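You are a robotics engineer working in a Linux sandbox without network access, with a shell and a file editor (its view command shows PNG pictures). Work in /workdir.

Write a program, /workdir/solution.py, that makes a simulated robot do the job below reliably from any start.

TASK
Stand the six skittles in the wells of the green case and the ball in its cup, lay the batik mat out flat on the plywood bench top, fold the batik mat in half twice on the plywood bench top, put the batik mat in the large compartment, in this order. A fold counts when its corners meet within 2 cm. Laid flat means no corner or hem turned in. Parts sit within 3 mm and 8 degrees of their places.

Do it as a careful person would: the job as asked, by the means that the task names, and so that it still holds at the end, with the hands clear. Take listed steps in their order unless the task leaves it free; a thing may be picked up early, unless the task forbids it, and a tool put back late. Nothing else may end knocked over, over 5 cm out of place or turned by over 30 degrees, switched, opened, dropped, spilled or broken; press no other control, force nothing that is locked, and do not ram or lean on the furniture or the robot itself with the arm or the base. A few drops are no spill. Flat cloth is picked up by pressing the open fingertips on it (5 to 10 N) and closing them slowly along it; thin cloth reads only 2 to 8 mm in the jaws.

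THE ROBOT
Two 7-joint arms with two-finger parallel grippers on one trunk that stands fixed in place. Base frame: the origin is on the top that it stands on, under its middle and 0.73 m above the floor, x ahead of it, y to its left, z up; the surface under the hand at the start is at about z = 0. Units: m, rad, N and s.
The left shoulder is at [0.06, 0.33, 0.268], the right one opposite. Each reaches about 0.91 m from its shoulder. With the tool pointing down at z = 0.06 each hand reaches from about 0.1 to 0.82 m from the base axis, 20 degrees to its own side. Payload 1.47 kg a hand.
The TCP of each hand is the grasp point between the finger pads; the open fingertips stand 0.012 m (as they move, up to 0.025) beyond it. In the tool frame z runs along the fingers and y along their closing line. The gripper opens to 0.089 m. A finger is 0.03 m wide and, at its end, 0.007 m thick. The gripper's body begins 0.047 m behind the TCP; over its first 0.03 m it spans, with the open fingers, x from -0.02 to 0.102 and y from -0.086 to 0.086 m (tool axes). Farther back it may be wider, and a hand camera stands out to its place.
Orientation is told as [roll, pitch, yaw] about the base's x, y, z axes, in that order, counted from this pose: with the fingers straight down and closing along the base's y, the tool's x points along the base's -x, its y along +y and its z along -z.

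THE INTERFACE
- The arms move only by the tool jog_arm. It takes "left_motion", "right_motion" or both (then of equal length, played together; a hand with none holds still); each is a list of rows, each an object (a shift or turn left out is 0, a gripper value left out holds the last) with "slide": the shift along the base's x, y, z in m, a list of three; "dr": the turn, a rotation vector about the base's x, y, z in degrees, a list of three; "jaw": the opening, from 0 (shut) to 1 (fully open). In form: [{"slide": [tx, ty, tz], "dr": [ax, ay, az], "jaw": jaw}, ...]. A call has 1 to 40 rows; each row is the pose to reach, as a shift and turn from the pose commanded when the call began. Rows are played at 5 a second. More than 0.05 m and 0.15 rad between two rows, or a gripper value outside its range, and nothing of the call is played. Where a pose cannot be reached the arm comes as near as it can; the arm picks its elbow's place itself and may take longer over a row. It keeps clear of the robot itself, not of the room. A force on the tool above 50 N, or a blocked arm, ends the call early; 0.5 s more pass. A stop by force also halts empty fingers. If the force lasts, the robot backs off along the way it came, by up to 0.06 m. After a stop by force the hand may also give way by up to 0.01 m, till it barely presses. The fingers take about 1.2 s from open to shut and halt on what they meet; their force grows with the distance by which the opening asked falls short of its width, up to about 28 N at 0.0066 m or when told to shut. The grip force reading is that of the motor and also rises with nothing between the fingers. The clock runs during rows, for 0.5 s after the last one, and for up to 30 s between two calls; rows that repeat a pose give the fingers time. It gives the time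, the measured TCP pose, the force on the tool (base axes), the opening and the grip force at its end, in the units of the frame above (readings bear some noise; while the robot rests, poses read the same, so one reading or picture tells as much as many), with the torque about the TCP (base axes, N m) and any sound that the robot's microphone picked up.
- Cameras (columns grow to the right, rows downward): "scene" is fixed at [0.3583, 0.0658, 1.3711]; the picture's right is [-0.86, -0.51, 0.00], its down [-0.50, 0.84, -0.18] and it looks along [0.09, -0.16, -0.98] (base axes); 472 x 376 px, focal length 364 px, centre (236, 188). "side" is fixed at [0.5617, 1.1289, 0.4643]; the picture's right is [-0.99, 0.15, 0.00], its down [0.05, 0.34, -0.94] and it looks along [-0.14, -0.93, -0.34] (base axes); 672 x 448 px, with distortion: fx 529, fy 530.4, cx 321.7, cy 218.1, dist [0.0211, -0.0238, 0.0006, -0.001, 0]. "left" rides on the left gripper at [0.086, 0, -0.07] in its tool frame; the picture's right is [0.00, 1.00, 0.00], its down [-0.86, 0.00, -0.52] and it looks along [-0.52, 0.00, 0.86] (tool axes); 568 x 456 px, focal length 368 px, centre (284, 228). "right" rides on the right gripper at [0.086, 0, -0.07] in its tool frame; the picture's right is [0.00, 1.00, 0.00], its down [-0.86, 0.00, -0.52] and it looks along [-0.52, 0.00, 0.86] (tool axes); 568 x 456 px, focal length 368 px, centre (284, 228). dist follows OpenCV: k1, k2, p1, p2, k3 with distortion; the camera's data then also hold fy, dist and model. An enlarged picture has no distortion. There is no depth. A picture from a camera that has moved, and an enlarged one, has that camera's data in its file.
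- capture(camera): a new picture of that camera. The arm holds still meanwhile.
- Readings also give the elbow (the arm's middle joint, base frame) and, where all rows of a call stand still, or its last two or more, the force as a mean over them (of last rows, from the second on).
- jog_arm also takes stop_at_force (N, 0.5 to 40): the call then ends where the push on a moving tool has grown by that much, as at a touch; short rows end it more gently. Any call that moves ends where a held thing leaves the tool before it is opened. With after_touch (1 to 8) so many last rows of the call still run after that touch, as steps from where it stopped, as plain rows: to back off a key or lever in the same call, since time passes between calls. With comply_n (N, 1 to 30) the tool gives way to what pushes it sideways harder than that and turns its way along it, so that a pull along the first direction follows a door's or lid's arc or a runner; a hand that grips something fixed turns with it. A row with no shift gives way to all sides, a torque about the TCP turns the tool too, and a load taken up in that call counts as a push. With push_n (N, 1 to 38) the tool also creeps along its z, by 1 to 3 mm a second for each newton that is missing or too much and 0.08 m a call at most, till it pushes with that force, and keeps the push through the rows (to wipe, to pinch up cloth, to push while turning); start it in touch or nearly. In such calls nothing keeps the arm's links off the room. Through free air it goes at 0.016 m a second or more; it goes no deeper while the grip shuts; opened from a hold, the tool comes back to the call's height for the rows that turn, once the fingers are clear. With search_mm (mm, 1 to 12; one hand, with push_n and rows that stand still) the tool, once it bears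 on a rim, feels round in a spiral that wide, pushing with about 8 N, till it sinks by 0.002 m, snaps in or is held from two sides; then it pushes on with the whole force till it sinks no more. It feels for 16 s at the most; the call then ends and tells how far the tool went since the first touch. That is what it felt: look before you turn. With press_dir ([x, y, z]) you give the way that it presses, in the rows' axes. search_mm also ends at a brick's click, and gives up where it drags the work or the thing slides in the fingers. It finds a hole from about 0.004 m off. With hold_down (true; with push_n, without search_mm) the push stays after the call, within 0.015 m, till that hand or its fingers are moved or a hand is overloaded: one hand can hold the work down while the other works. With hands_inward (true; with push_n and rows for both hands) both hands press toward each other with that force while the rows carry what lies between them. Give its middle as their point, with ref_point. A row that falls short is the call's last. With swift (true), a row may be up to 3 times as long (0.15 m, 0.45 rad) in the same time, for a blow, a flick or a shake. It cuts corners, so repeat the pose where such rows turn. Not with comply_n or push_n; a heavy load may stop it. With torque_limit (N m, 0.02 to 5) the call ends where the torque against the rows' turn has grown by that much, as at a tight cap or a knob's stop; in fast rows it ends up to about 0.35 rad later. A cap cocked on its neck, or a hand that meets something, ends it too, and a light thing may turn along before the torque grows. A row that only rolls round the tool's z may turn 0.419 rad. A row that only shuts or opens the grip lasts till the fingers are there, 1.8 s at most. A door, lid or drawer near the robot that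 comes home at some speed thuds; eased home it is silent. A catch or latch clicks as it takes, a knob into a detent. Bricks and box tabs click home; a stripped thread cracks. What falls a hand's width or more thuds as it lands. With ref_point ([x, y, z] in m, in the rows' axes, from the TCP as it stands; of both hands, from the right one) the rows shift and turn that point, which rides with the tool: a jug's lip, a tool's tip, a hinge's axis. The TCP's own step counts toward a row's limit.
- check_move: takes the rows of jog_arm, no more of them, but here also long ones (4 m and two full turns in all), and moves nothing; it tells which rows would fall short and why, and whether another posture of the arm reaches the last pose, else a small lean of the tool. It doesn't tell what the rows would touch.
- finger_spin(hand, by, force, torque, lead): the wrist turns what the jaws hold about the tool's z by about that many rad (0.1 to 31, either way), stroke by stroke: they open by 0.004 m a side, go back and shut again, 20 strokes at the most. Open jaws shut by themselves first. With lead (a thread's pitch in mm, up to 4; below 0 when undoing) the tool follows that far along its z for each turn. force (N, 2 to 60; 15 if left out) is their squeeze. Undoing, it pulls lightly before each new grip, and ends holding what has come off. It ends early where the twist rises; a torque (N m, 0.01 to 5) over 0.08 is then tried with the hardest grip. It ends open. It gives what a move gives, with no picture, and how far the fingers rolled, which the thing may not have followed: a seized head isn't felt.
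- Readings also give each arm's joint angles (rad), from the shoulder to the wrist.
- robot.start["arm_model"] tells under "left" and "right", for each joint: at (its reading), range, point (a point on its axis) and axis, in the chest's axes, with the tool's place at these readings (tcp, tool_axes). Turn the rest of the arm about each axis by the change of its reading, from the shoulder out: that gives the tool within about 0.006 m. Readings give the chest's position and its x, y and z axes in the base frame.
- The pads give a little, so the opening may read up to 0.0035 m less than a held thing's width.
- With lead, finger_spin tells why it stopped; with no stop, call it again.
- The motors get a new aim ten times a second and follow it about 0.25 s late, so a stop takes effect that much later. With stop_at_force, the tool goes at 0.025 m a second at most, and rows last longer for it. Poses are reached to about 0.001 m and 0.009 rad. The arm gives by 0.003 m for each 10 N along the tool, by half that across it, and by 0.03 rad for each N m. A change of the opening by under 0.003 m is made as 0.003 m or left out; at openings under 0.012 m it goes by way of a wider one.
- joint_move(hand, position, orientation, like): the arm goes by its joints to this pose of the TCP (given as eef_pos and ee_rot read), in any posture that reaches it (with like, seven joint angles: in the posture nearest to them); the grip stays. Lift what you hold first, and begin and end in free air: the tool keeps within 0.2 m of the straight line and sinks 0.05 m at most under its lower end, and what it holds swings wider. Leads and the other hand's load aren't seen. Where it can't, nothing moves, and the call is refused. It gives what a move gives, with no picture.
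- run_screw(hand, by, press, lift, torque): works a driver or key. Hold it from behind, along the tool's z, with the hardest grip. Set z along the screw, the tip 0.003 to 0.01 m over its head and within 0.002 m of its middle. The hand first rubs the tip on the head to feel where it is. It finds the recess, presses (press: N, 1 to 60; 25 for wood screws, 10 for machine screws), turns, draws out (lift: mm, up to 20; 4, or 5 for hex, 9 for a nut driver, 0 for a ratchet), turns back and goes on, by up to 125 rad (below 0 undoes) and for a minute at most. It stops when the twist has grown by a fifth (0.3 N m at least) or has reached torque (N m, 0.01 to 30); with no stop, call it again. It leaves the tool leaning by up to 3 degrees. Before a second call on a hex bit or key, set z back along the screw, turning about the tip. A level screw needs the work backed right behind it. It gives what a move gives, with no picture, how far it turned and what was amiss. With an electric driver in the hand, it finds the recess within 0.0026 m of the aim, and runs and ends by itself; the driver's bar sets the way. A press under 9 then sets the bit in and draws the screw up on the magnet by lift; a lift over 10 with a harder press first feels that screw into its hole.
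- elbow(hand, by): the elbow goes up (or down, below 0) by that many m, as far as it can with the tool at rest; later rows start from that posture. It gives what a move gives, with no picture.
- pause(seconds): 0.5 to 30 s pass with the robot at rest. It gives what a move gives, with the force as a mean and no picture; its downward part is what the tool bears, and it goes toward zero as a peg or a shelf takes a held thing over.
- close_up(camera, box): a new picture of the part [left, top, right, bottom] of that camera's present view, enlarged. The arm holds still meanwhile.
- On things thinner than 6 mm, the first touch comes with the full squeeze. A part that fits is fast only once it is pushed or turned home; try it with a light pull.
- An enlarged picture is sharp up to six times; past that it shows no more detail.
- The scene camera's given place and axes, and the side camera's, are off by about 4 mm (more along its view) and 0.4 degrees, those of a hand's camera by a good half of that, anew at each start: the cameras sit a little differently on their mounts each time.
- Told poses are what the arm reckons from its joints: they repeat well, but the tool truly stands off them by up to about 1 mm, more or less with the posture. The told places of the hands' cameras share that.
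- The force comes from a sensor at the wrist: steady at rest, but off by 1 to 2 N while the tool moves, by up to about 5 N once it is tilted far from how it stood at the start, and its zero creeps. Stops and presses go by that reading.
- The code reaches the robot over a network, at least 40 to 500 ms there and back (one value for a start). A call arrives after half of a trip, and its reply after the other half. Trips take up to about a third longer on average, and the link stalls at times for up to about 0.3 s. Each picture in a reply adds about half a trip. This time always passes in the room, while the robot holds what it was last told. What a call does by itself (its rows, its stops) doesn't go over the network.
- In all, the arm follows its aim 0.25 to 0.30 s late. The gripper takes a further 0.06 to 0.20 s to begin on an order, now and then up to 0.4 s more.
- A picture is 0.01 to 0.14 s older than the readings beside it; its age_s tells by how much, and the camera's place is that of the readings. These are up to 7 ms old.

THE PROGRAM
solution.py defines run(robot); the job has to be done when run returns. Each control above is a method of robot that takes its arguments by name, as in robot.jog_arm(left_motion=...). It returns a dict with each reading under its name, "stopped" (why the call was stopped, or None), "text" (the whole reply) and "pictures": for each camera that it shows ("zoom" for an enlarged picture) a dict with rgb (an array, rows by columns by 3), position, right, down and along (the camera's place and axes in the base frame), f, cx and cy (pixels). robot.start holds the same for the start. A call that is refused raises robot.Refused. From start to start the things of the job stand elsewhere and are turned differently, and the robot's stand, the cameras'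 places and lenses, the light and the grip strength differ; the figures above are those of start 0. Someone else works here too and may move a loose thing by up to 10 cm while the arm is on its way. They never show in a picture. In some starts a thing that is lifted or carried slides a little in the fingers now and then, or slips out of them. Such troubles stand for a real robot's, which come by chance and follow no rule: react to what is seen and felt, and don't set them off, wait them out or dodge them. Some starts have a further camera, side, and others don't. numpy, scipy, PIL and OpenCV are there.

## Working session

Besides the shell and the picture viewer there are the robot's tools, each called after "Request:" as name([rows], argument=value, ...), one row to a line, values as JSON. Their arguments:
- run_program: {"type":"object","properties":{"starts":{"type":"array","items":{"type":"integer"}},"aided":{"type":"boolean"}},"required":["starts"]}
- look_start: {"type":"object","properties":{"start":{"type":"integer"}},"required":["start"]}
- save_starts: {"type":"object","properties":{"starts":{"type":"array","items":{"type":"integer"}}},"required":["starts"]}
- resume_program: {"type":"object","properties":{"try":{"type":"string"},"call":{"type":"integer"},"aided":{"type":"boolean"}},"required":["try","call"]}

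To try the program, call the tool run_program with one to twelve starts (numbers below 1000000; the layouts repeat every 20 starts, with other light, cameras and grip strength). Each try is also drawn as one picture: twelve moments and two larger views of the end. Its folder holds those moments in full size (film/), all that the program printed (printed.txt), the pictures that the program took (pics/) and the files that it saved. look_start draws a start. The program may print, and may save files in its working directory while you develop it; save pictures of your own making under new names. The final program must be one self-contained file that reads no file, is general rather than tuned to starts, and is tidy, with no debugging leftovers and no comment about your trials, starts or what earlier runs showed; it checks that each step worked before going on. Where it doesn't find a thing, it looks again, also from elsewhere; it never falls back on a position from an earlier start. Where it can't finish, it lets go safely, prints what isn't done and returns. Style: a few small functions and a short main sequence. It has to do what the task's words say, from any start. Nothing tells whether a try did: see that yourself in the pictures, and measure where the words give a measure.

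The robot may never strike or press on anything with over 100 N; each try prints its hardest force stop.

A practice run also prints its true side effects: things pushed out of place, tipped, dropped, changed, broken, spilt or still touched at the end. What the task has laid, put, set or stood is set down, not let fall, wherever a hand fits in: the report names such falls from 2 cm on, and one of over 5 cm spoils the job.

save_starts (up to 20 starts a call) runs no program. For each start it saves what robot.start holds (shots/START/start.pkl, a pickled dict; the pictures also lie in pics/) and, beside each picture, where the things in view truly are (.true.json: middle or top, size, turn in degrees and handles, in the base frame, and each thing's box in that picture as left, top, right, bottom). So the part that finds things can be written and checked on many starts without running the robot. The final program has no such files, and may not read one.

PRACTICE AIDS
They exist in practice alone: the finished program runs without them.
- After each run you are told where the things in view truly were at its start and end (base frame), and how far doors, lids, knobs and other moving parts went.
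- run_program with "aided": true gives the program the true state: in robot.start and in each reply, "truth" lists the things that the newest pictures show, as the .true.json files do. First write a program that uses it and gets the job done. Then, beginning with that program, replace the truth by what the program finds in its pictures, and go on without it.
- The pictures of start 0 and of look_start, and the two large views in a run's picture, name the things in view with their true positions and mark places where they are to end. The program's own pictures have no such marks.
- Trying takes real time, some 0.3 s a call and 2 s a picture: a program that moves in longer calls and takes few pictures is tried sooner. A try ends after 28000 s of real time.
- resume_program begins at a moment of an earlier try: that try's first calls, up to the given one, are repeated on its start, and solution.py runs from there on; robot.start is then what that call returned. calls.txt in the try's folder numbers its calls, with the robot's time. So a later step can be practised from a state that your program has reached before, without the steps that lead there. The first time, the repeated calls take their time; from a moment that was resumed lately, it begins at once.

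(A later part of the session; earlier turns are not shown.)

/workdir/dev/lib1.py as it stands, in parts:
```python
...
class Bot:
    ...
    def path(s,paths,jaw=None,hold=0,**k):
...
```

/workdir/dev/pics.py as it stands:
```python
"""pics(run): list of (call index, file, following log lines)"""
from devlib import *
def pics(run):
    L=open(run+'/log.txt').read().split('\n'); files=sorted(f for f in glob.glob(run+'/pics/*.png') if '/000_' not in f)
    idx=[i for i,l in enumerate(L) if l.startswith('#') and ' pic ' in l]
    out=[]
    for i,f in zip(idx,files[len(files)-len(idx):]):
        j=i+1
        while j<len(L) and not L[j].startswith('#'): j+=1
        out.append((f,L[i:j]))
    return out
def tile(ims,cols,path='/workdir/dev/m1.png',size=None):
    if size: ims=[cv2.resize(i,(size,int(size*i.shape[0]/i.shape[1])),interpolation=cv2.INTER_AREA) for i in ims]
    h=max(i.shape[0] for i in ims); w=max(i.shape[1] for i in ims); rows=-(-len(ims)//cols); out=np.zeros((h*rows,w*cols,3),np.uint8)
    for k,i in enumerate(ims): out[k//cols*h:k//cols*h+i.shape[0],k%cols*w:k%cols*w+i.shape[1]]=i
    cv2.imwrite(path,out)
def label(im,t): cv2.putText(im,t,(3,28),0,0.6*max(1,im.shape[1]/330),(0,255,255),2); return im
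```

View /workdir/dev/m1.png

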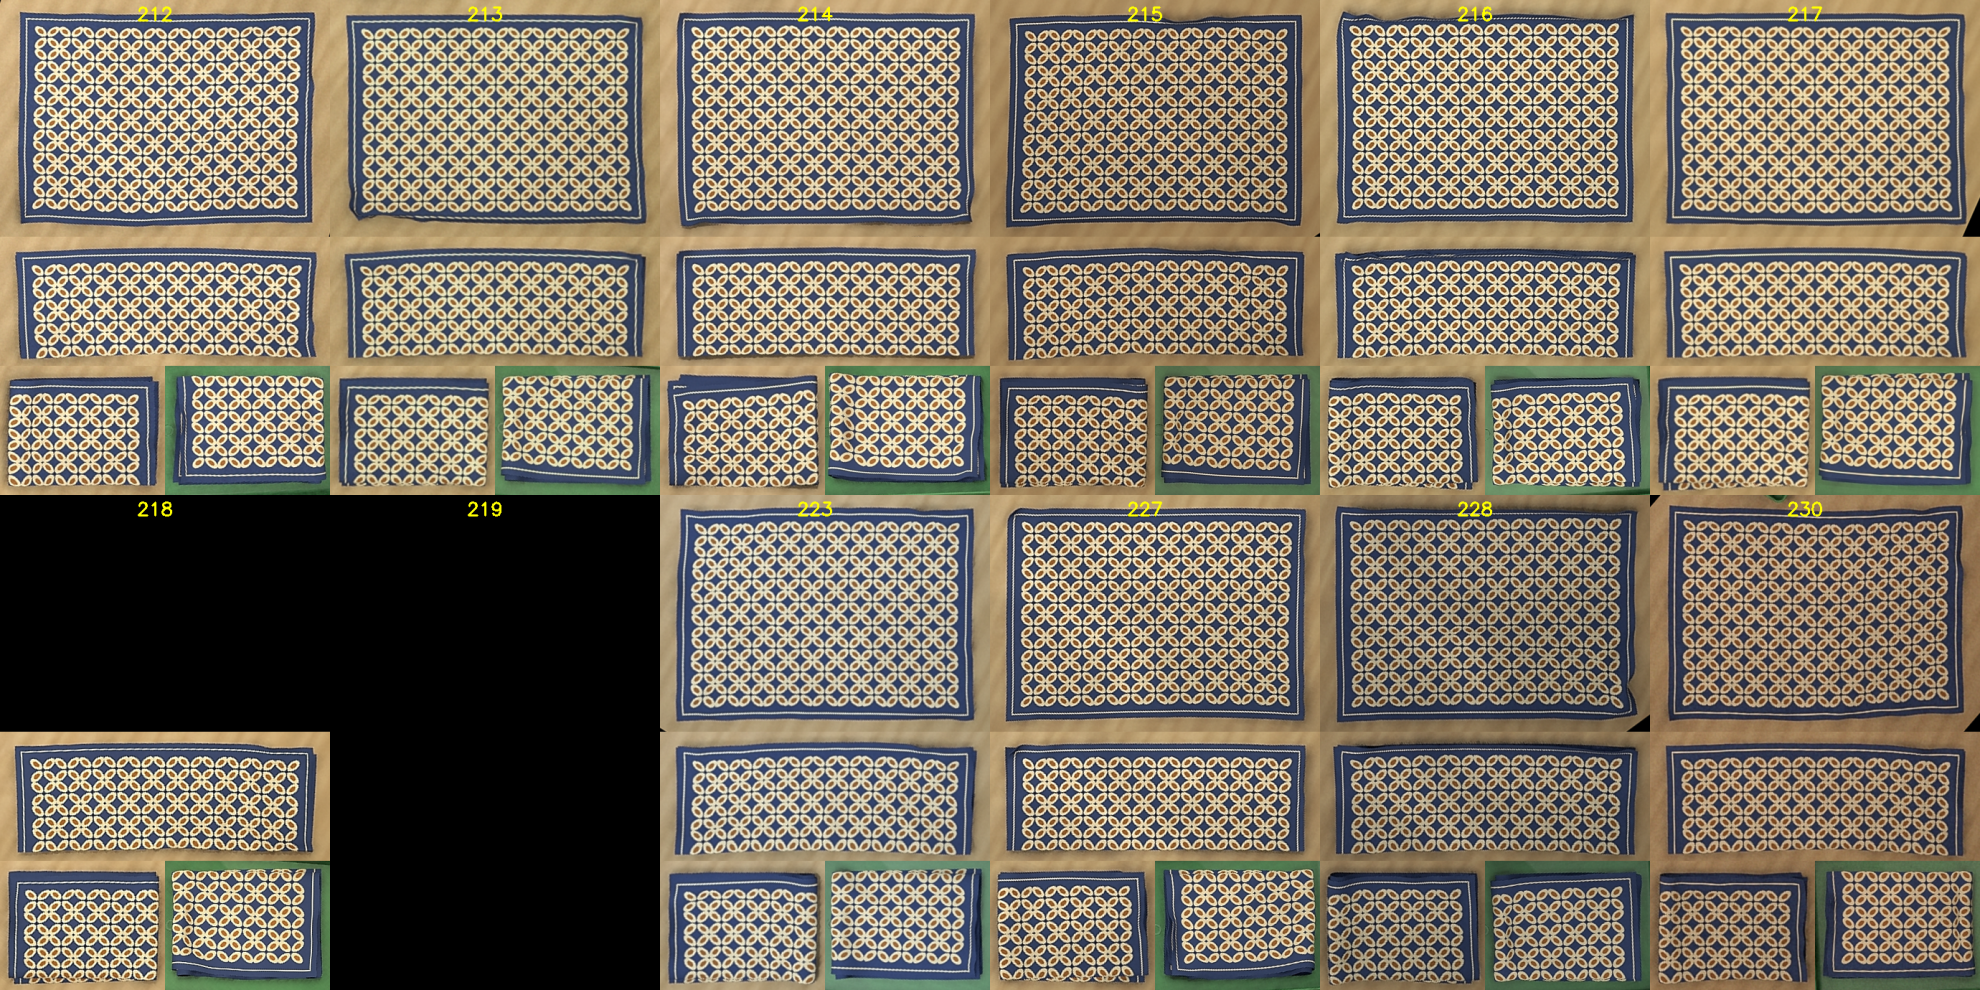

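```bash
cd /workdir; cat dev/parts/p_fold.py dev/parts/q_pack.py
```

```text
class Folding(Spreading):
    """Folding the flat mat."""

    def fold_lengthwise(self, view):
        """Lift the mat by its long middle line, so that the long edges meet, and draw it down again.

        The hems land in a swift move that makes them trail, or else one that curls outward would be tucked under."""
        frame, (short, long) = self.sides(view)
        self.take({hand: RidgePinch(End(frame(0, s * long), -s * frame.left, short), s, 0.024) for hand, s in SIDE.items()})
        self.carry({hand: (at(self.rig.place(hand), 0.175), None) for hand in HANDS}, step=0.02)
        span = self.span() - 0.002
        self.carry(self.both(self.site, 0.18, span - 0.005, 0.185), self.both(self.site, 0.18, span - 0.005, 0.17))
        self.rig.order("pause", seconds=1.0)
        self.carry(self.both(self.site, 0.044, span - 0.005, 0.117), step=0.15, swift=True)
        self.carry(self.both(self.site, -0.045, span, 0.046), self.both(self.site, -0.06, span, 0.036), step=0.02)
        self.let_go(*HANDS)

    def lift_end(self, pinch, ahead):
        """Pinch up an end of the folded mat, again and again till no layer stays behind on the bench."""
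        rig = self.rig
        for _ in range(4):
            self.take({"right": pinch})
            end, start = pinch.spot, rig.place("right")[:2]
            self.carry({"right": (at(start + 0.07 * end.inward, 0.11), None)}, step=0.025)
            view = MatView(rig.picture("right"), end.tip, 0.19)
            left_behind = [end.tip + a * end.inward + b * ahead for a in (0.005, 0.012, 0.02) for b in np.arange(-0.02, 0.06, 0.01)]
            sagging = [end.tip + a * end.inward + b * ahead for a in (0.075, 0.08, 0.085) for b in (0.06, 0.065, 0.07)]
            log("behind", view.covers(left_behind), view.covers(sagging))
            true_mat("lifted")
            if view.covers(left_behind) < 0.15 and view.covers(sagging) < 0.35:
                return
            self.carry({"right": (at(start - 0.005 * end.inward, 0.047), None)}, step=0.025)
            self.let_go("right")
            pinch.depth += 0.002
        raise Trouble("the lower layer would not come along")

    def top_layer(self):
        self.rig.park(*HANDS)
        return TopLayer(self.look())

    def extent(self, frame, way, about):
        """How far to the left (1) or the right (-1) in a frame the mat ends on the bare bench, if that shows about there."""
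        view = MatView(self.rig.close_up(frame.origin, 0.25), frame.origin)
        if view.outline is not None:
            across, along = (frame.local(view.outline) * way).T
            bare = abs(view.read(view.u, view.outline + 0.012 * way * frame.left)) < 0.2
            along = along[bare & (abs(across) < 0.055) & (abs(along - about) < 0.035)]
            if len(along) > 30:
                return np.median(along)

    def fold_across(self, view):
        """Turn one end of the folded mat over onto the other, and draw it on till the crease lies in the middle.

        The upper layer gains on the lower one round the crease, so the end where it is the shorter is taken."""
        frame, (short, long) = self.sides(view)
        top = max((TopLayer(view, [end]) for end in (-1, 1)), key=lambda top: top.slip[0])
        s = int(np.sign(frame.local(top.corner)[1]))
        pinch = StackPinch(End(frame(0, s * long), -s * frame.left, short), s, 0.036, offset=0.02 * frame.ahead)
        self.lift_end(pinch, frame.ahead)
        end = End(pinch.spot.tip - 2 * s * long * frame.left, s * frame.left, short)
        def short_of(distance, z):
            place = end.tip + (pinch.depth + distance) * end.inward + pinch.offset + 0.002 * frame.ahead
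            return {"right": (at(place, z), None)}
        self.carry(short_of(0.18, 0.17), step=0.025)
        middle = long - CREASE - (self.extent(frame, -s, long) or long)
        self.carry(short_of(0.11, 0.16), step=0.025)
        end, distance = self.look_from("right", end, MatView.match_end), 0.055
        self.carry(short_of(0.075, 0.115), step=0.02)
        for _ in range(6):
            self.carry(short_of(distance, 0.075), step=0.01)
            crease = self.extent(frame, s, middle + 0.015)
            spare = (distance - 0.015) / 1.7 if crease is None else crease - middle
            log("crease", s, distance, crease, spare)
            if spare < 0.0015 and distance < 0.03 or distance < 0.001:
                break
            distance = np.clip(distance - min(1.7 * spare, 0.025), 0, 0.028)
        self.let_go("right")
        self.iron_end(end, frame.ahead)

    def iron_end(self, end, ahead):
        """Iron the loose corners of the folded mat, and first the whole end if that lies turned back."""
        top = self.top_layer()
        mark("r", top)
        lanes = [(-0.045, 0.115), (0.05, 0.115), (-0.045, 0.085)] if top.hidden > 2 else []
        for side, depth in [*lanes, (0.05, 0.085)]:
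            self.iron("right", Ironing(Spot(end.tip + side * ahead, end.inward), 1, depth))
        self.iron("right", Sweep(Spot(end.tip + 0.055 * ahead, end.inward), 1, 0.09))


# ---------------------------------------------------------------- putting the mat away

TOUCH_N = 3                           # this light a touch draws the top layer along and leaves the rest
TRAIL = 0.14                          # the towed mat swings in behind the hand like a trailer of this length
PLATE = np.array([(a, b) for a in np.linspace(-0.175, 0.03, 8) for b in (-0.073, 0, 0.073)])


def tow(corners, angle, goal, loose):
    """Stations along the lines between the corners: the hand's x and y, the mat's heading and the hand's.

    The hand may twist the mat toward the goal's heading, but only toward the side of the loose hems (1 for left):
    the other way round, the top layer would fan out."""
    places = np.vstack([corners[0], *(np.linspace(a, b, 2 + int(gap(a, b) / 0.02))[1:] for a, b in zip(corners, corners[1:]))])
    stations = []
    for place, step in zip(places[1:], np.diff(places, axis=0)):
        aim = bearing(step) + np.clip(wrap(goal - bearing(step)), -1.4, 1.4)
        twist = loose * np.clip(2 * loose * wrap(aim - angle), 0.04, 0.35)
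        angle += step @ left_of(heading(angle)) / TRAIL + 5 * twist * np.hypot(*step)
        stations.append([*place, angle, angle + twist])
    return np.array(stations)


def footprints(stations):
    """The points that the folded mat covers at each station."""
    ahead = heading(stations[:, 2]).T[:, None]
    return stations[:, None, :2] + PLATE[:, :1] * ahead + PLATE[:, 1:] * ahead[..., ::-1] * (-1, 1)


class Packing(Folding):
    """Towing the folded mat over the case's wall into the compartment, since its layers would part if it hung."""

    def off_case(self, points):
        return (abs(self.kit.case.local(points)) - HALF_CASE).max(-1)

    def ways_in(self, start, angle, loose):
        """Paths from the start into the compartment, by one bend or two."""
        for way in (1, -1):
            goal = Frame(self.kit.case(*COMPARTMENT), way * self.kit.case.ahead)
            far = [[goal(-back, side)] for back in (0.12, 0.18, 0.24, 0.3) for side in np.arange(-0.24, 0.25, 0.06)]
            for first, back, side in itertools.product([[], *far], (-0.03, 0.03, 0.09, 0.16), np.linspace(-0.04, 0.04, 5)):
                yield tow([start, *first, goal(-back, side), goal(0.079, 0)], angle, bearing(goal.ahead), loose)

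    def cost(self, path):
        """How awkward a path is: by how askew the mat ends, by what it brushes, by backing and by the reach."""
        points, case = footprints(path), self.kit.case
        askew = abs(np.sin(path[-1, 2] - bearing(case.ahead)))
        parts = np.linalg.norm(case.local(points)[..., None, :] - np.vstack([WELLS, CUP]), axis=-1).min()
        astray = (self.bench.room_at(points) == 0) & (self.off_case(points) > 0.03)
        backing = np.maximum(-(np.diff(path[:, :2], axis=0) * heading(path[1:, 2]).T).sum(1), 0).sum()
        reach = self.rig.arms["left"].radius(path[:, :2]).max()
        return (8 * askew + 100 * max(0.04 - parts, 0) + 10 * max(0.055 - parts, 0) + 3 * astray.mean(1).max()
                + 30 * backing + 5 * max(reach - 0.7, 0) + 0.01 * len(path))

    def poses(self, pinch, path):
        """The hand's poses along a path: low over the bench, and from where it rises for the case's wall."""
        near = np.minimum.accumulate(self.off_case(footprints(path)).min(1))
        heights = np.minimum(np.interp(near, (0.015, 0.045), (0.074, 0.04)),
                             np.interp(np.linalg.norm(path[:, :2] - path[-1, :2], axis=1), (0, 0.05, 0.08), (0.045, 0.062, 0.074)))
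        poses = [self.rig.arms["left"].leaning(at(station, z), pinch.axes(-heading(station[3]))) for station, z in zip(path, heights)]
        low = max((near > 0.045).sum(), 1)
        return poses[:low], poses[low:]

    def plan(self, pinch, loose):
        """The hand's poses along the best way in that the arm can follow; this also settles the camera's side."""
        arm, heads, inward = self.rig.arms["left"], self.kit.tops(), pinch.spot.inward
        for path in sorted(self.ways_in(pinch.closing(0)[0][:2], bearing(-inward), loose), key=self.cost)[:120]:
            for pinch.camera in (-1, 1):
                transfer, entry = self.poses(pinch, path)
                if (all(hand_clearance(pose, 0.03, heads) > 0.01 for pose in entry)
                        and arm.posture(pinch.pose(SAFE_Z), self.rig.joints("left"), [pinch.pose(0.02), *transfer, *entry]) is not None):
                    log("plan", pinch.camera, round(self.cost(path), 2), path[len(transfer) - 1], np.degrees([bearing(-inward), path[len(transfer) - 1, 2], path[-1, 2]]), len(transfer), len(entry))
                    return transfer, entry
        raise Trouble("there is no way to tow the mat into the case")

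    def stroke(self, place, shift):
        """Draw the upper layers along by a light touch of the shut fingertips."""
        rig, arm = self.rig, self.rig.arms["left"]
        poses = [arm.leaning(at(place, 0.1), tool(arm.outward(place) + side)) for side in (0, -0.8, 0.8, -1.6, 1.6)]
        poses = [(at(place, 0.003) - FINGERTIP * axes[:, 2], axes) for _, axes in poses]
        place, axes = max(poses, key=lambda pose: min(hand_clearance(pose, 0, self.kit.tops()), 0.025))
        rig.travel({"left": (at(place, 0.06), axes)}, {"left": [(place, axes)]}, 0.0)
        rig.move({"left": (place, axes)}, stop_at_force=2)
        rig.jaws({"left": 0.0}, rest=4, push_n=TOUCH_N, hold_down=True)
        rig.move({"left": (rig.place("left") + at(shift, 0), None)}, step=0.003, push_n=TOUCH_N)
        rig.move({"left": (at(rig.place("left"), 0.06), None)})

    def align(self):
        """Stroke the top layer, which towing shifts, till its corner lies on those below again."""
        for _ in range(3):
            top = self.top_layer()
            mark("a", top)
            error = top.slip - (0.003, 0)
            shift = np.clip(error, -0.003, 0.003) - error
            if top.hidden > 6 or not 0.004 < np.hypot(*shift) < 0.045:
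                return
            self.stroke(top.corner + (0.055, 0.04) @ top.axes, shift @ top.axes)

    def put_away(self, view):
        """Take the folded mat by its last crease and tow it into the compartment."""
        self.kit.survey()
        (frame, (short, long)), (along, across) = view.rectangle(), TopLayer(view).axes
        way = np.sign(along @ frame.left)
        pinch = CreasePinch(End(frame(0, way * long), -way * frame.left, short), 1, 0.036)
        transfer, entry = self.plan(pinch, -np.sign(across @ left_of(along)))
        self.take({"left": pinch}, {"left": [pinch.pose(0.02), *transfer, *entry]})
        self.carry(*({"left": pose} for pose in transfer))
        true_mat("staged")
        if not self.kit.unmoved():
            raise Trouble("the case has been moved")
        self.carry(*({"left": pose} for pose in entry))
        self.let_go("left", width=0.033)
        self.align()

    def lies_inside(self, view):
        return (abs(self.kit.case.local(view.outline) - COMPARTMENT) < HALF_COMPARTMENT + 0.005).all()
```

```bash
cd /workdir; cat > dev/t64.py <<'E'
import sys,re; sys.path.insert(0,'/workdir/dev')
from pics import *
r='/workdir/runs/095_start227/pics/'
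ims=[label(cv2.resize(cv2.imread(r+n+'.png'),(640,520),interpolation=cv2.INTER_CUBIC),n) for n in ('525_zoom','548_zoom','579_zoom','596_zoom','608_zoom','614_zoom','624_zoom','530_left','601_left')]
tile(ims,3,size=640)
E
python3 dev/t64.py; ls runs/095_start218/pics | grep png | tail -45 | tr '\n' ' '; cat dev/parts/m_matview.py
```

```text
237_zoom.png 238_scene.png 243_left.png 244_right.png 265_scene.png 266_zoom.png 267_scene.png 272_left.png 273_right.png 299_scene.png 300_zoom.png 301_zoom.png 302_scene.png 336_scene.png 337_zoom.png 338_zoom.png 343_left.png 344_right.png 360_scene.png 361_zoom.png 364_right.png 371_right.png 373_zoom.png 375_right.png 380_zoom.png 383_zoom.png 385_zoom.png 387_zoom.png 391_scene.png 392_zoom.png 411_scene.png 412_zoom.png 413_scene.png 414_zoom.png 417_left.png 424_zoom.png 430_scene.png 431_zoom.png 432_zoom.png 441_scene.png 442_zoom.png 443_scene.png 444_zoom.png 445_scene.png 446_zoom.png 
# ---------------------------------------------------------------- seeing the mat

LONG, SHORT = 0.41, 0.29              # the mat's sides
NEARLY_FLAT = 0.96                    # the share of its area that a mat covers with no more than a corner turned in
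DOT_ROWS = 0.0161                     # from one lengthwise row of the print's dots to the next


class Spot:
    """A point on the mat's outline and the direction into the cloth from it."""

    def __init__(self, tip, inward, score=0.0, alone=False):
        self.tip, self.inward, self.score, self.alone = tip, unit(inward), score, alone
        self.clean = score > 0.8 and alone


class End(Spot):
    """The middle of an end of the flat or folded mat."""

    def __init__(self, tip, inward, half_width):
        super().__init__(tip, inward)
        self.half_width = half_width


class MatView(Plan):
    """The mat in one picture: its outline and the corners that lie on the bare bench."""

    def __init__(self, picture, middle, half=0.35):
        super().__init__(picture, middle, half)
        self.outline, self.corners = None, []
        indigo = (self.u > 0.5) & (self.v > 0.42) & (self.v > 0.5 * self.u) & (self.light > 12)
        indigo = cv2.morphologyEx(indigo.astype(np.uint8), cv2.MORPH_OPEN, disc(1))
        if indigo.sum() < 200:
            return
        self.blue = np.clip(self.u / np.percentile(self.u[indigo > 0], 70), 0, 1.1)
        green = (self.u > 0.2) & (self.v < 0.3 * self.u)
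        printed = (cv2.dilate(indigo, disc(16)) > 0) & (abs(self.u) > 0.12) & ~green & (self.light > 35)
        printed = cv2.erode(cv2.morphologyEx(printed.astype(np.uint8) | indigo, cv2.MORPH_CLOSE, disc(3)), disc(3))
        cloth = (printed > 0) | (self.blue > 0.5) & (cv2.dilate(indigo, disc(2)) > 0)
        cloth = cv2.morphologyEx(cloth.astype(np.uint8), cv2.MORPH_CLOSE, disc(5))
        outlines = cv2.findContours(cloth, cv2.RETR_EXTERNAL, cv2.CHAIN_APPROX_NONE)[0]
        outlines = [o for o in outlines if cv2.contourArea(o) > 1500 and self.patterned(o)]
        if outlines:
            best = max(outlines, key=cv2.contourArea)
            self.mask = cv2.drawContours(np.zeros_like(indigo), [best], -1, 1, -1)
            self.outline = self.places(best[::-1, 0])
            self.area = self.mask.sum() * self.cell ** 2
            self.middle = self.places(ndimage.center_of_mass(self.mask)[::-1])
            self.whole = not (self.mask & ~ndimage.binary_erosion(self.seen, iterations=4)).any()
            self.corners = self.find_corners()

    def patterned(self, outline):
        inside = cv2.drawContours(np.zeros(self.u.shape, np.uint8), [outline], -1, 1, -1) > 0
        return (self.u[inside] < 0).mean() > 0.02

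    def covers(self, places):
        """The share of these places that the mat covers."""
        return 0.0 if self.outline is None else np.nan_to_num(self.read(self.mask, places)).mean()

    def hemmed(self, stations, inward):
        """How clearly (0 to 1) the hem's cream line shows just inside each of these points of the outline."""
        depths = np.arange(-0.005, 0.0155, 0.001)
        profile = np.nan_to_num(self.read(self.blue, stations[:, None] + depths[:, None] * np.atleast_2d(inward)[:, None]))
        dip = np.max([np.minimum(profile[:, k - 3], profile[:, k + 3]) - profile[:, k] for k in range(9, 18)], 0)
        return np.clip(dip / 0.2, 0, 1) * (profile[:, 7:9].max(1) > 0.65)

    def alone(self, tip, a, b):
        """Whether the bench is bare beside both hems of a corner, where the fingers come down."""
        steps, offs = np.arange(0, 0.046, 0.005)[:, None, None], np.array([0.007, 0.013, 0.019])[:, None]
        beside = np.r_[tip + steps * a - offs * left_of(a), tip + steps * b + offs * left_of(b)]
        return self.covers(beside) < 0.06

    def find_corners(self):
        """The corners of the outline, those that best show themselves as the mat's own first."""
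        ring, n = self.outline, len(self.outline)
        back, ahead = np.roll(ring, 22, 0) - ring, np.roll(ring, -22, 0) - ring
        inner = np.arctan2(ahead[:, 0] * back[:, 1] - ahead[:, 1] * back[:, 0], (ahead * back).sum(1)) % (2 * np.pi)
        found = []
        for i in np.flatnonzero((inner < 2.3) & (inner == ndimage.minimum_filter1d(inner, 35, mode="wrap"))):
            fits = [self.fit_corner([ring[(i + way * np.arange(skip, skip + 20)) % n] for way in (1, -1)], ring[i])
                    for skip in (4, 13)]
            best = max(filter(None, fits), key=lambda corner: corner.score, default=None)
            if best and not any(gap(best.tip, corner.tip) < 0.015 for corner in found):
                found.append(best)
        return sorted(found, key=lambda corner: -corner.score - corner.alone)

    def fit_corner(self, sides, apex):
        """The corner between two pieces of the outline that lead away from its apex, or None."""
        ways = [np.linalg.svd(side - side.mean(0))[2][0] for side in sides]
        a, b = (way * np.sign(way @ (side[-1] - side[0])) for way, side in zip(ways, sides))
        if not 0.6 < (bearing(b) - bearing(a)) % (2 * np.pi) < 2.1:
            return None
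        tip = sides[0].mean(0) + a * np.linalg.solve(np.c_[a, -b], sides[1].mean(0) - sides[0].mean(0))[0]
        score = min(self.hemmed(sides[0][2:], left_of(a)).mean(), self.hemmed(sides[1][2:], -left_of(b)).mean())
        if gap(tip, apex) < 0.02:
            return Spot(tip + max((apex - tip) @ unit(a + b), 0) * unit(a + b), a + b, score, self.alone(tip, a, b))

    def hems(self):
        """Spots all round the outline, every 5 mm, scored by how well a single hem can be pinched there."""
        ring = ndimage.gaussian_filter1d(self.outline, 2, axis=0, mode="wrap")
        def normals(reach):
            along = np.roll(ring, -reach, 0) - np.roll(ring, reach, 0)
            return left_of(along.T).T / np.maximum(np.linalg.norm(along, axis=1, keepdims=True), 1e-6)
        shown = ndimage.uniform_filter1d(self.hemmed(ring, normals(5)), 25, mode="wrap")
        spots = []
        for tip, inward, score in zip(ring[::5], normals(14)[::5], shown[::5]):
            beside = tip + np.linspace(-0.015, 0.015, 7)[:, None] * left_of(inward)
            fingers = np.nan_to_num(self.read(self.mask, [beside - 0.007 * inward, beside - 0.016 * inward, beside + 0.01 * inward]))
            near_corner = any(gap(tip, c.tip) < (0.042 if c.score > 0.5 else 0.02) for c in self.corners)
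            spots.append(Spot(tip, inward, score, fingers[:2].mean() < 0.1 and fingers[2].min() > 0.5 and not near_corner))
        return spots

    def spot(self, tip):
        """The corner at a point of the outline, or else that point with the way into the cloth."""
        for corner in self.corners:
            if gap(corner.tip, tip) < 0.012:
                return corner
        cells = self.places(np.argwhere(self.mask)[:, ::-1])
        return Spot(tip, cells[np.linalg.norm(cells - tip, axis=1) < 0.04].mean(0) - tip)

    def match(self, spot):
        """A spot that was seen in another picture, as it lies in this one; None if it isn't there."""
        if self.outline is None:
            return None
        near = self.outline[np.linalg.norm(self.outline - spot.tip, axis=1) < 0.03]
        same = [c for c in self.corners if gap(c.tip, spot.tip) < 0.03 and c.inward @ spot.inward > 0.8
                and c.score > spot.score - 0.6]
        if same:
            return min(same, key=lambda c: gap(c.tip, spot.tip))
        return self.spot(near[np.argmin(near @ spot.inward)]) if len(near) else None

    def match_hem(self, spot):
        """A spot on a hem that was seen in another picture, as it lies in this one."""
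        hems = [] if self.outline is None else self.hems()
        return min((hem for hem in hems if gap(hem.tip, spot.tip) < 0.025 and hem.inward @ spot.inward > 0.7), default=None,
                   key=lambda hem: abs((hem.tip - spot.tip) @ left_of(spot.inward)) - 0.01 * (hem.alone + hem.score))

    def match_side(self, spot):
        """A spot on a straight side of the mat that was seen in another picture, as it lies in this one."""
        if self.outline is None:
            return None
        depth, along = ((self.outline - spot.tip) @ np.c_[spot.inward, left_of(spot.inward)]).T
        near = (abs(depth) < 0.03) & (abs(along) < 0.035)
        if near.sum() < 30:
            return None
        slope, shift = np.polyfit(along[near], depth[near], 1)
        return Spot(spot.tip + shift * spot.inward, spot.inward - slope * left_of(spot.inward))

    def match_end(self, spot):
        """The middle of an end of the mat that was seen in another picture, as it lies in this one."""
        end = self.match_side(spot)
        if end is None:
            return None
        depth, along = ((self.outline - end.tip) @ np.c_[spot.inward, left_of(spot.inward)]).T
        sides = [along[(abs(depth - 0.05) < 0.02) & (abs(along - way * spot.half_width) < 0.025)] for way in (1, -1)]
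        if min(map(len, sides)) < 15:
            return None
        return End(end.tip + np.mean([np.median(side) for side in sides]) * left_of(spot.inward), spot.inward, spot.half_width)

    def orange(self):
        """The dots of the print."""
        return cv2.GaussianBlur(np.clip((0.15 - self.u) / 0.4, 0, 1) * self.mask, (0, 0), 1.5)

    def match_middle(self, spot):
        """The middle of an end of the flat mat, by the rows of dots: unlike the hems, these don't curl."""
        end = self.match_end(spot)
        if end is None:
            return None
        across, orange, rows = left_of(end.inward), self.orange(), DOT_ROWS * np.arange(-8.5, 9)
        lines = end.tip + np.arange(0.02, 0.075, 0.002)[:, None, None] * end.inward + rows[:, None] * across
        weights = np.r_[-4, 2 - abs(rows[1:-1]) / (SHORT / 2), -4]
        shift = max(np.arange(-0.012, 0.0121, 0.0005),
                    key=lambda shift: np.nan_to_num(self.read(orange, lines + shift * across)).mean(0) @ weights)
        log("middle", shift)
        return End(end.tip + shift * across, end.inward, end.half_width)

    def rectangle(self):
        """The rectangle that most of the outline follows: a frame with its long sides running left, and its half sides."""
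        middle, sides, angle = cv2.minAreaRect(np.float32(self.outline * 1000))
        rough = Frame(np.array(middle) / 1000, heading(np.radians(angle + 90 * (sides[0] > sides[1]))))
        def fit(x):
            offsets = (abs(rough.moved(x[:3]).local(self.outline[::3])) - x[3:]).max(1)
            return np.exp(-(offsets / 0.004) ** 2).sum() - np.maximum(abs(offsets), 0.004).sum() * 10
        x = climb(fit, np.r_[0, 0, 0, np.sort(sides) / 2000 - 0.002], np.array([0.003, 0.003, 0.015, 0.003, 0.003]))
        return rough.moved(x[:3]), x[3:]

    def flaws(self):
        """How far the outline stays from each corner of its rectangle, and from its sides at most."""
        frame, half = self.rectangle()
        outline = frame.local(self.outline)
        corners = [np.linalg.norm(outline - half * (i, j), axis=1).min() for i in (-1, 1) for j in (-1, 1)]
        return np.reshape(corners, (2, 2)), abs((abs(outline) - half).max(1)).max()

    def lies_flat(self, slack=1):
        corners, sides = self.flaws()
        shortfall = ((SHORT, LONG) - 2 * self.rectangle()[1]).max()
        return self.area > NEARLY_FLAT * LONG * SHORT and max(corners.max() / 0.009, sides / 0.012, shortfall / 0.011) < slack

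    def lies_folded(self, length, slack=1):
        """Whether the mat lies folded to half its width and this length, with its corners on one another."""
        corners, sides = self.flaws()
        if max(*abs(2 * self.rectangle()[1] - (SHORT / 2, length)), corners.max(), sides) > 0.018 * slack:
            return False
        tops = [TopLayer(self, [1]), TopLayer(self, [-1])] if length == LONG else [TopLayer(self)]
        return all(top.hidden < 3 * slack and np.hypot(*top.slip) < 0.018 * slack for top in tops)


class HemPairs:
    """The pairs of spots on the mat's hems that lie far enough apart for two hands. Those last held are rated lower."""

    def __init__(self, view, last):
        spots = view.hems()
        tips, inward, shown = (np.array([getattr(s, name) for s in spots]) for name in ("tip", "inward", "score"))
        usable = np.flatnonzero([spot.alone for spot in spots])
        a, b = (index.ravel() for index in np.meshgrid(usable, usable))
        used = np.array([any(gap(tip, place) < 0.09 for place in last) for tip in tips])
        apart = np.linalg.norm(tips[a] - tips[b], axis=1) > 0.155
        a, b, tips = a[apart], b[apart], tips - view.middle
        self.spots, self.length = [(spots[i], spots[j]) for i, j in zip(a, b)], np.linalg.norm(tips[a] - tips[b], axis=1)
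        along = (tips[b] - tips[a]) / self.length[:, None]
        across = left_of(along.T).T
        def on_the_way(amounts):
            return np.r_[0, amounts.cumsum()][b] - np.r_[0, amounts.cumsum()][a] + (b < a) * amounts.sum()
        self.shown, self.used = shown[[a, b]], used[a] & used[b]
        self.facing = np.minimum((inward[a] * along).sum(1), -(inward[b] * along).sum(1))
        self.abreast = np.minimum((inward[a] * across).sum(1), (inward[b] * across).sum(1))
        self.off_middle = -(tips[a] * across).sum(1)
        swept = (left_of(tips.T).T * np.roll(tips, -1, 0)).sum(1) / 2
        self.bulge = on_the_way(swept) / self.length - self.off_middle / 2
        self.bare = on_the_way(0.005 * (shown < 0.4))
        self.cornered = sum(np.linalg.norm(end + view.middle - corner.tip, axis=1) < 0.025 for corner in view.corners
                            if corner.clean for end in (tips[a] - 0.045 * along, tips[b] + 0.045 * along))
        reach = along @ tips.T
        self.beyond = np.array([(tips[a] * along).sum(1) - reach.min(1), reach.max(1) - (tips[b] * along).sum(1)])

    def best(self, ratings, least):
        order = np.argsort(-ratings)
        log("best", ratings.max(initial=-1).round(3), (ratings > least).sum())
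        return [self.spots[i] for i in order[ratings[order] > least]]

    def opposite(self):
        """The pairs that face each other across the mat's middle, the best first."""
        return self.best(self.facing + self.shown.sum(0) - 10 * abs(self.off_middle) - 3 * self.used, 1.1)

    def in_line(self):
        """The pairs that come nearest to being an edge of the mat, which lies to the left of it; the best first."""
        ratings = (self.length - 4 * abs(self.bulge) - 0.6 * self.bare - 2 * np.maximum(0.044 - self.beyond, 0).sum(0)
                   + 0.05 * (self.abreast + self.shown.sum(0) - 3) + 0.13 * self.cornered - 0.16 * self.used)
        return self.best(np.where((self.abreast > 0.4) & (self.shown.min(0) > 0.5), ratings, -1), 0)


class TopLayer:
    """The top layer of the folded mat, found by its print at a loose corner on one of the given ends.

    Its points are told from that corner: along the side and across the end. hidden counts the dots of the print
    that are not where they belong, and slip is how far the corner lies inside those below it."""

    DOTS = np.array([[(0.0275 + 0.0169 * i, 0.0245 + DOT_ROWS * j) for j in range(7)] for i in range(5)])
    BORDER = np.array([point for t in np.linspace(0.02, 0.1, 15) for point in ((t, 0.013), (0.015, t))])

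    def __init__(self, view, ends=(1, -1)):
        orange = view.orange()
        def read(image, points, poses, mirror):
            along, points = heading(poses[:, 2]).T[:, None], points.reshape(-1, 2)
            places = poses[:, None, :2] + points[:, :1] * along + points[:, 1:] * along[..., ::-1] * (-mirror, mirror)
            return np.nan_to_num(view.read(image, places))
        def score(*fit):
            return read(orange, self.DOTS[:, :5], *fit).mean(1) + 2 * read(view.blue, self.BORDER, *fit).mean(1)
        (frame, (short, long)), insets, fits = view.rectangle(), np.arange(-0.006, 0.04, 0.003), []
        for side, end in itertools.product((1, -1), ends):
            poses = np.array([[*frame(side * (short - a), end * (long - b)), bearing(-end * frame.left) + skew]
                              for a in insets for b in insets for skew in np.linspace(-0.16, 0.16, 7)])
            scores = score(poses, -side * end)
            fits.append((scores.max(), poses[scores.argmax()], -side * end))
        _, pose, mirror = max(fits, key=lambda fit: fit[0])
        pose = climb(lambda x: score(x[None], mirror)[0], pose, np.array([0.002, 0.002, 0.03]))
        self.corner, self.axes = pose[:2], np.array([heading(pose[2]), mirror * left_of(heading(pose[2]))])
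        self.hidden = (read(cv2.dilate(orange, disc(4)), self.DOTS, pose[None], mirror) < 0.35).sum()
        along, across = self.axes @ (view.outline - self.corner).T
        lengths, widths = along[abs(across - 0.01) < 0.03], across[abs(along - 0.04) < 0.025]
        short, overhang = -lengths.min(initial=0), 2 * (lengths.max(initial=0) - LONG / 2) * (len(ends) == 2)
        self.slip = np.array([short if short > 0.006 or overhang <= 0 else -overhang,
                              -widths.min(initial=0) - max(widths.max(initial=0) - SHORT / 2, 0)])
        log("top", self.hidden, (1000 * self.slip).round())


def busyness(plan):
    """Large where small dark blue and light warm patches alternate, as in the mat's print."""
    shade, blue = (image - cv2.GaussianBlur(image, (0, 0), 2.5) for image in (np.log(plan.light + 10), plan.u))
    busy = np.sqrt(np.maximum(-shade * blue, 0))
    busy[cv2.dilate(((plan.u > 0.25) & (plan.v < 0.35 * plan.u) | ~plan.seen).astype(np.uint8), disc(2)) > 0] = 0
    return ndimage.percentile_filter(cv2.blur(busy, (3, 3)), 25, 21)


def spot_mat(picture):
    """The middle of the mat in a whole scene picture, or None."""
    plan = Plan(picture, (0.5, 0.0), 0.65, z=0.01, cell=0.003)
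    busy = busyness(plan)
    busy[:, :int((0.14 - plan.origin[0]) / plan.cell)] = 0
    labels = ndimage.label(busy > max(0.35 * busy.max(), 0.02))[0]
    best = labels.flat[busy.argmax()]
    return plan.places(ndimage.center_of_mass(labels == best)[::-1]) if best else None
```

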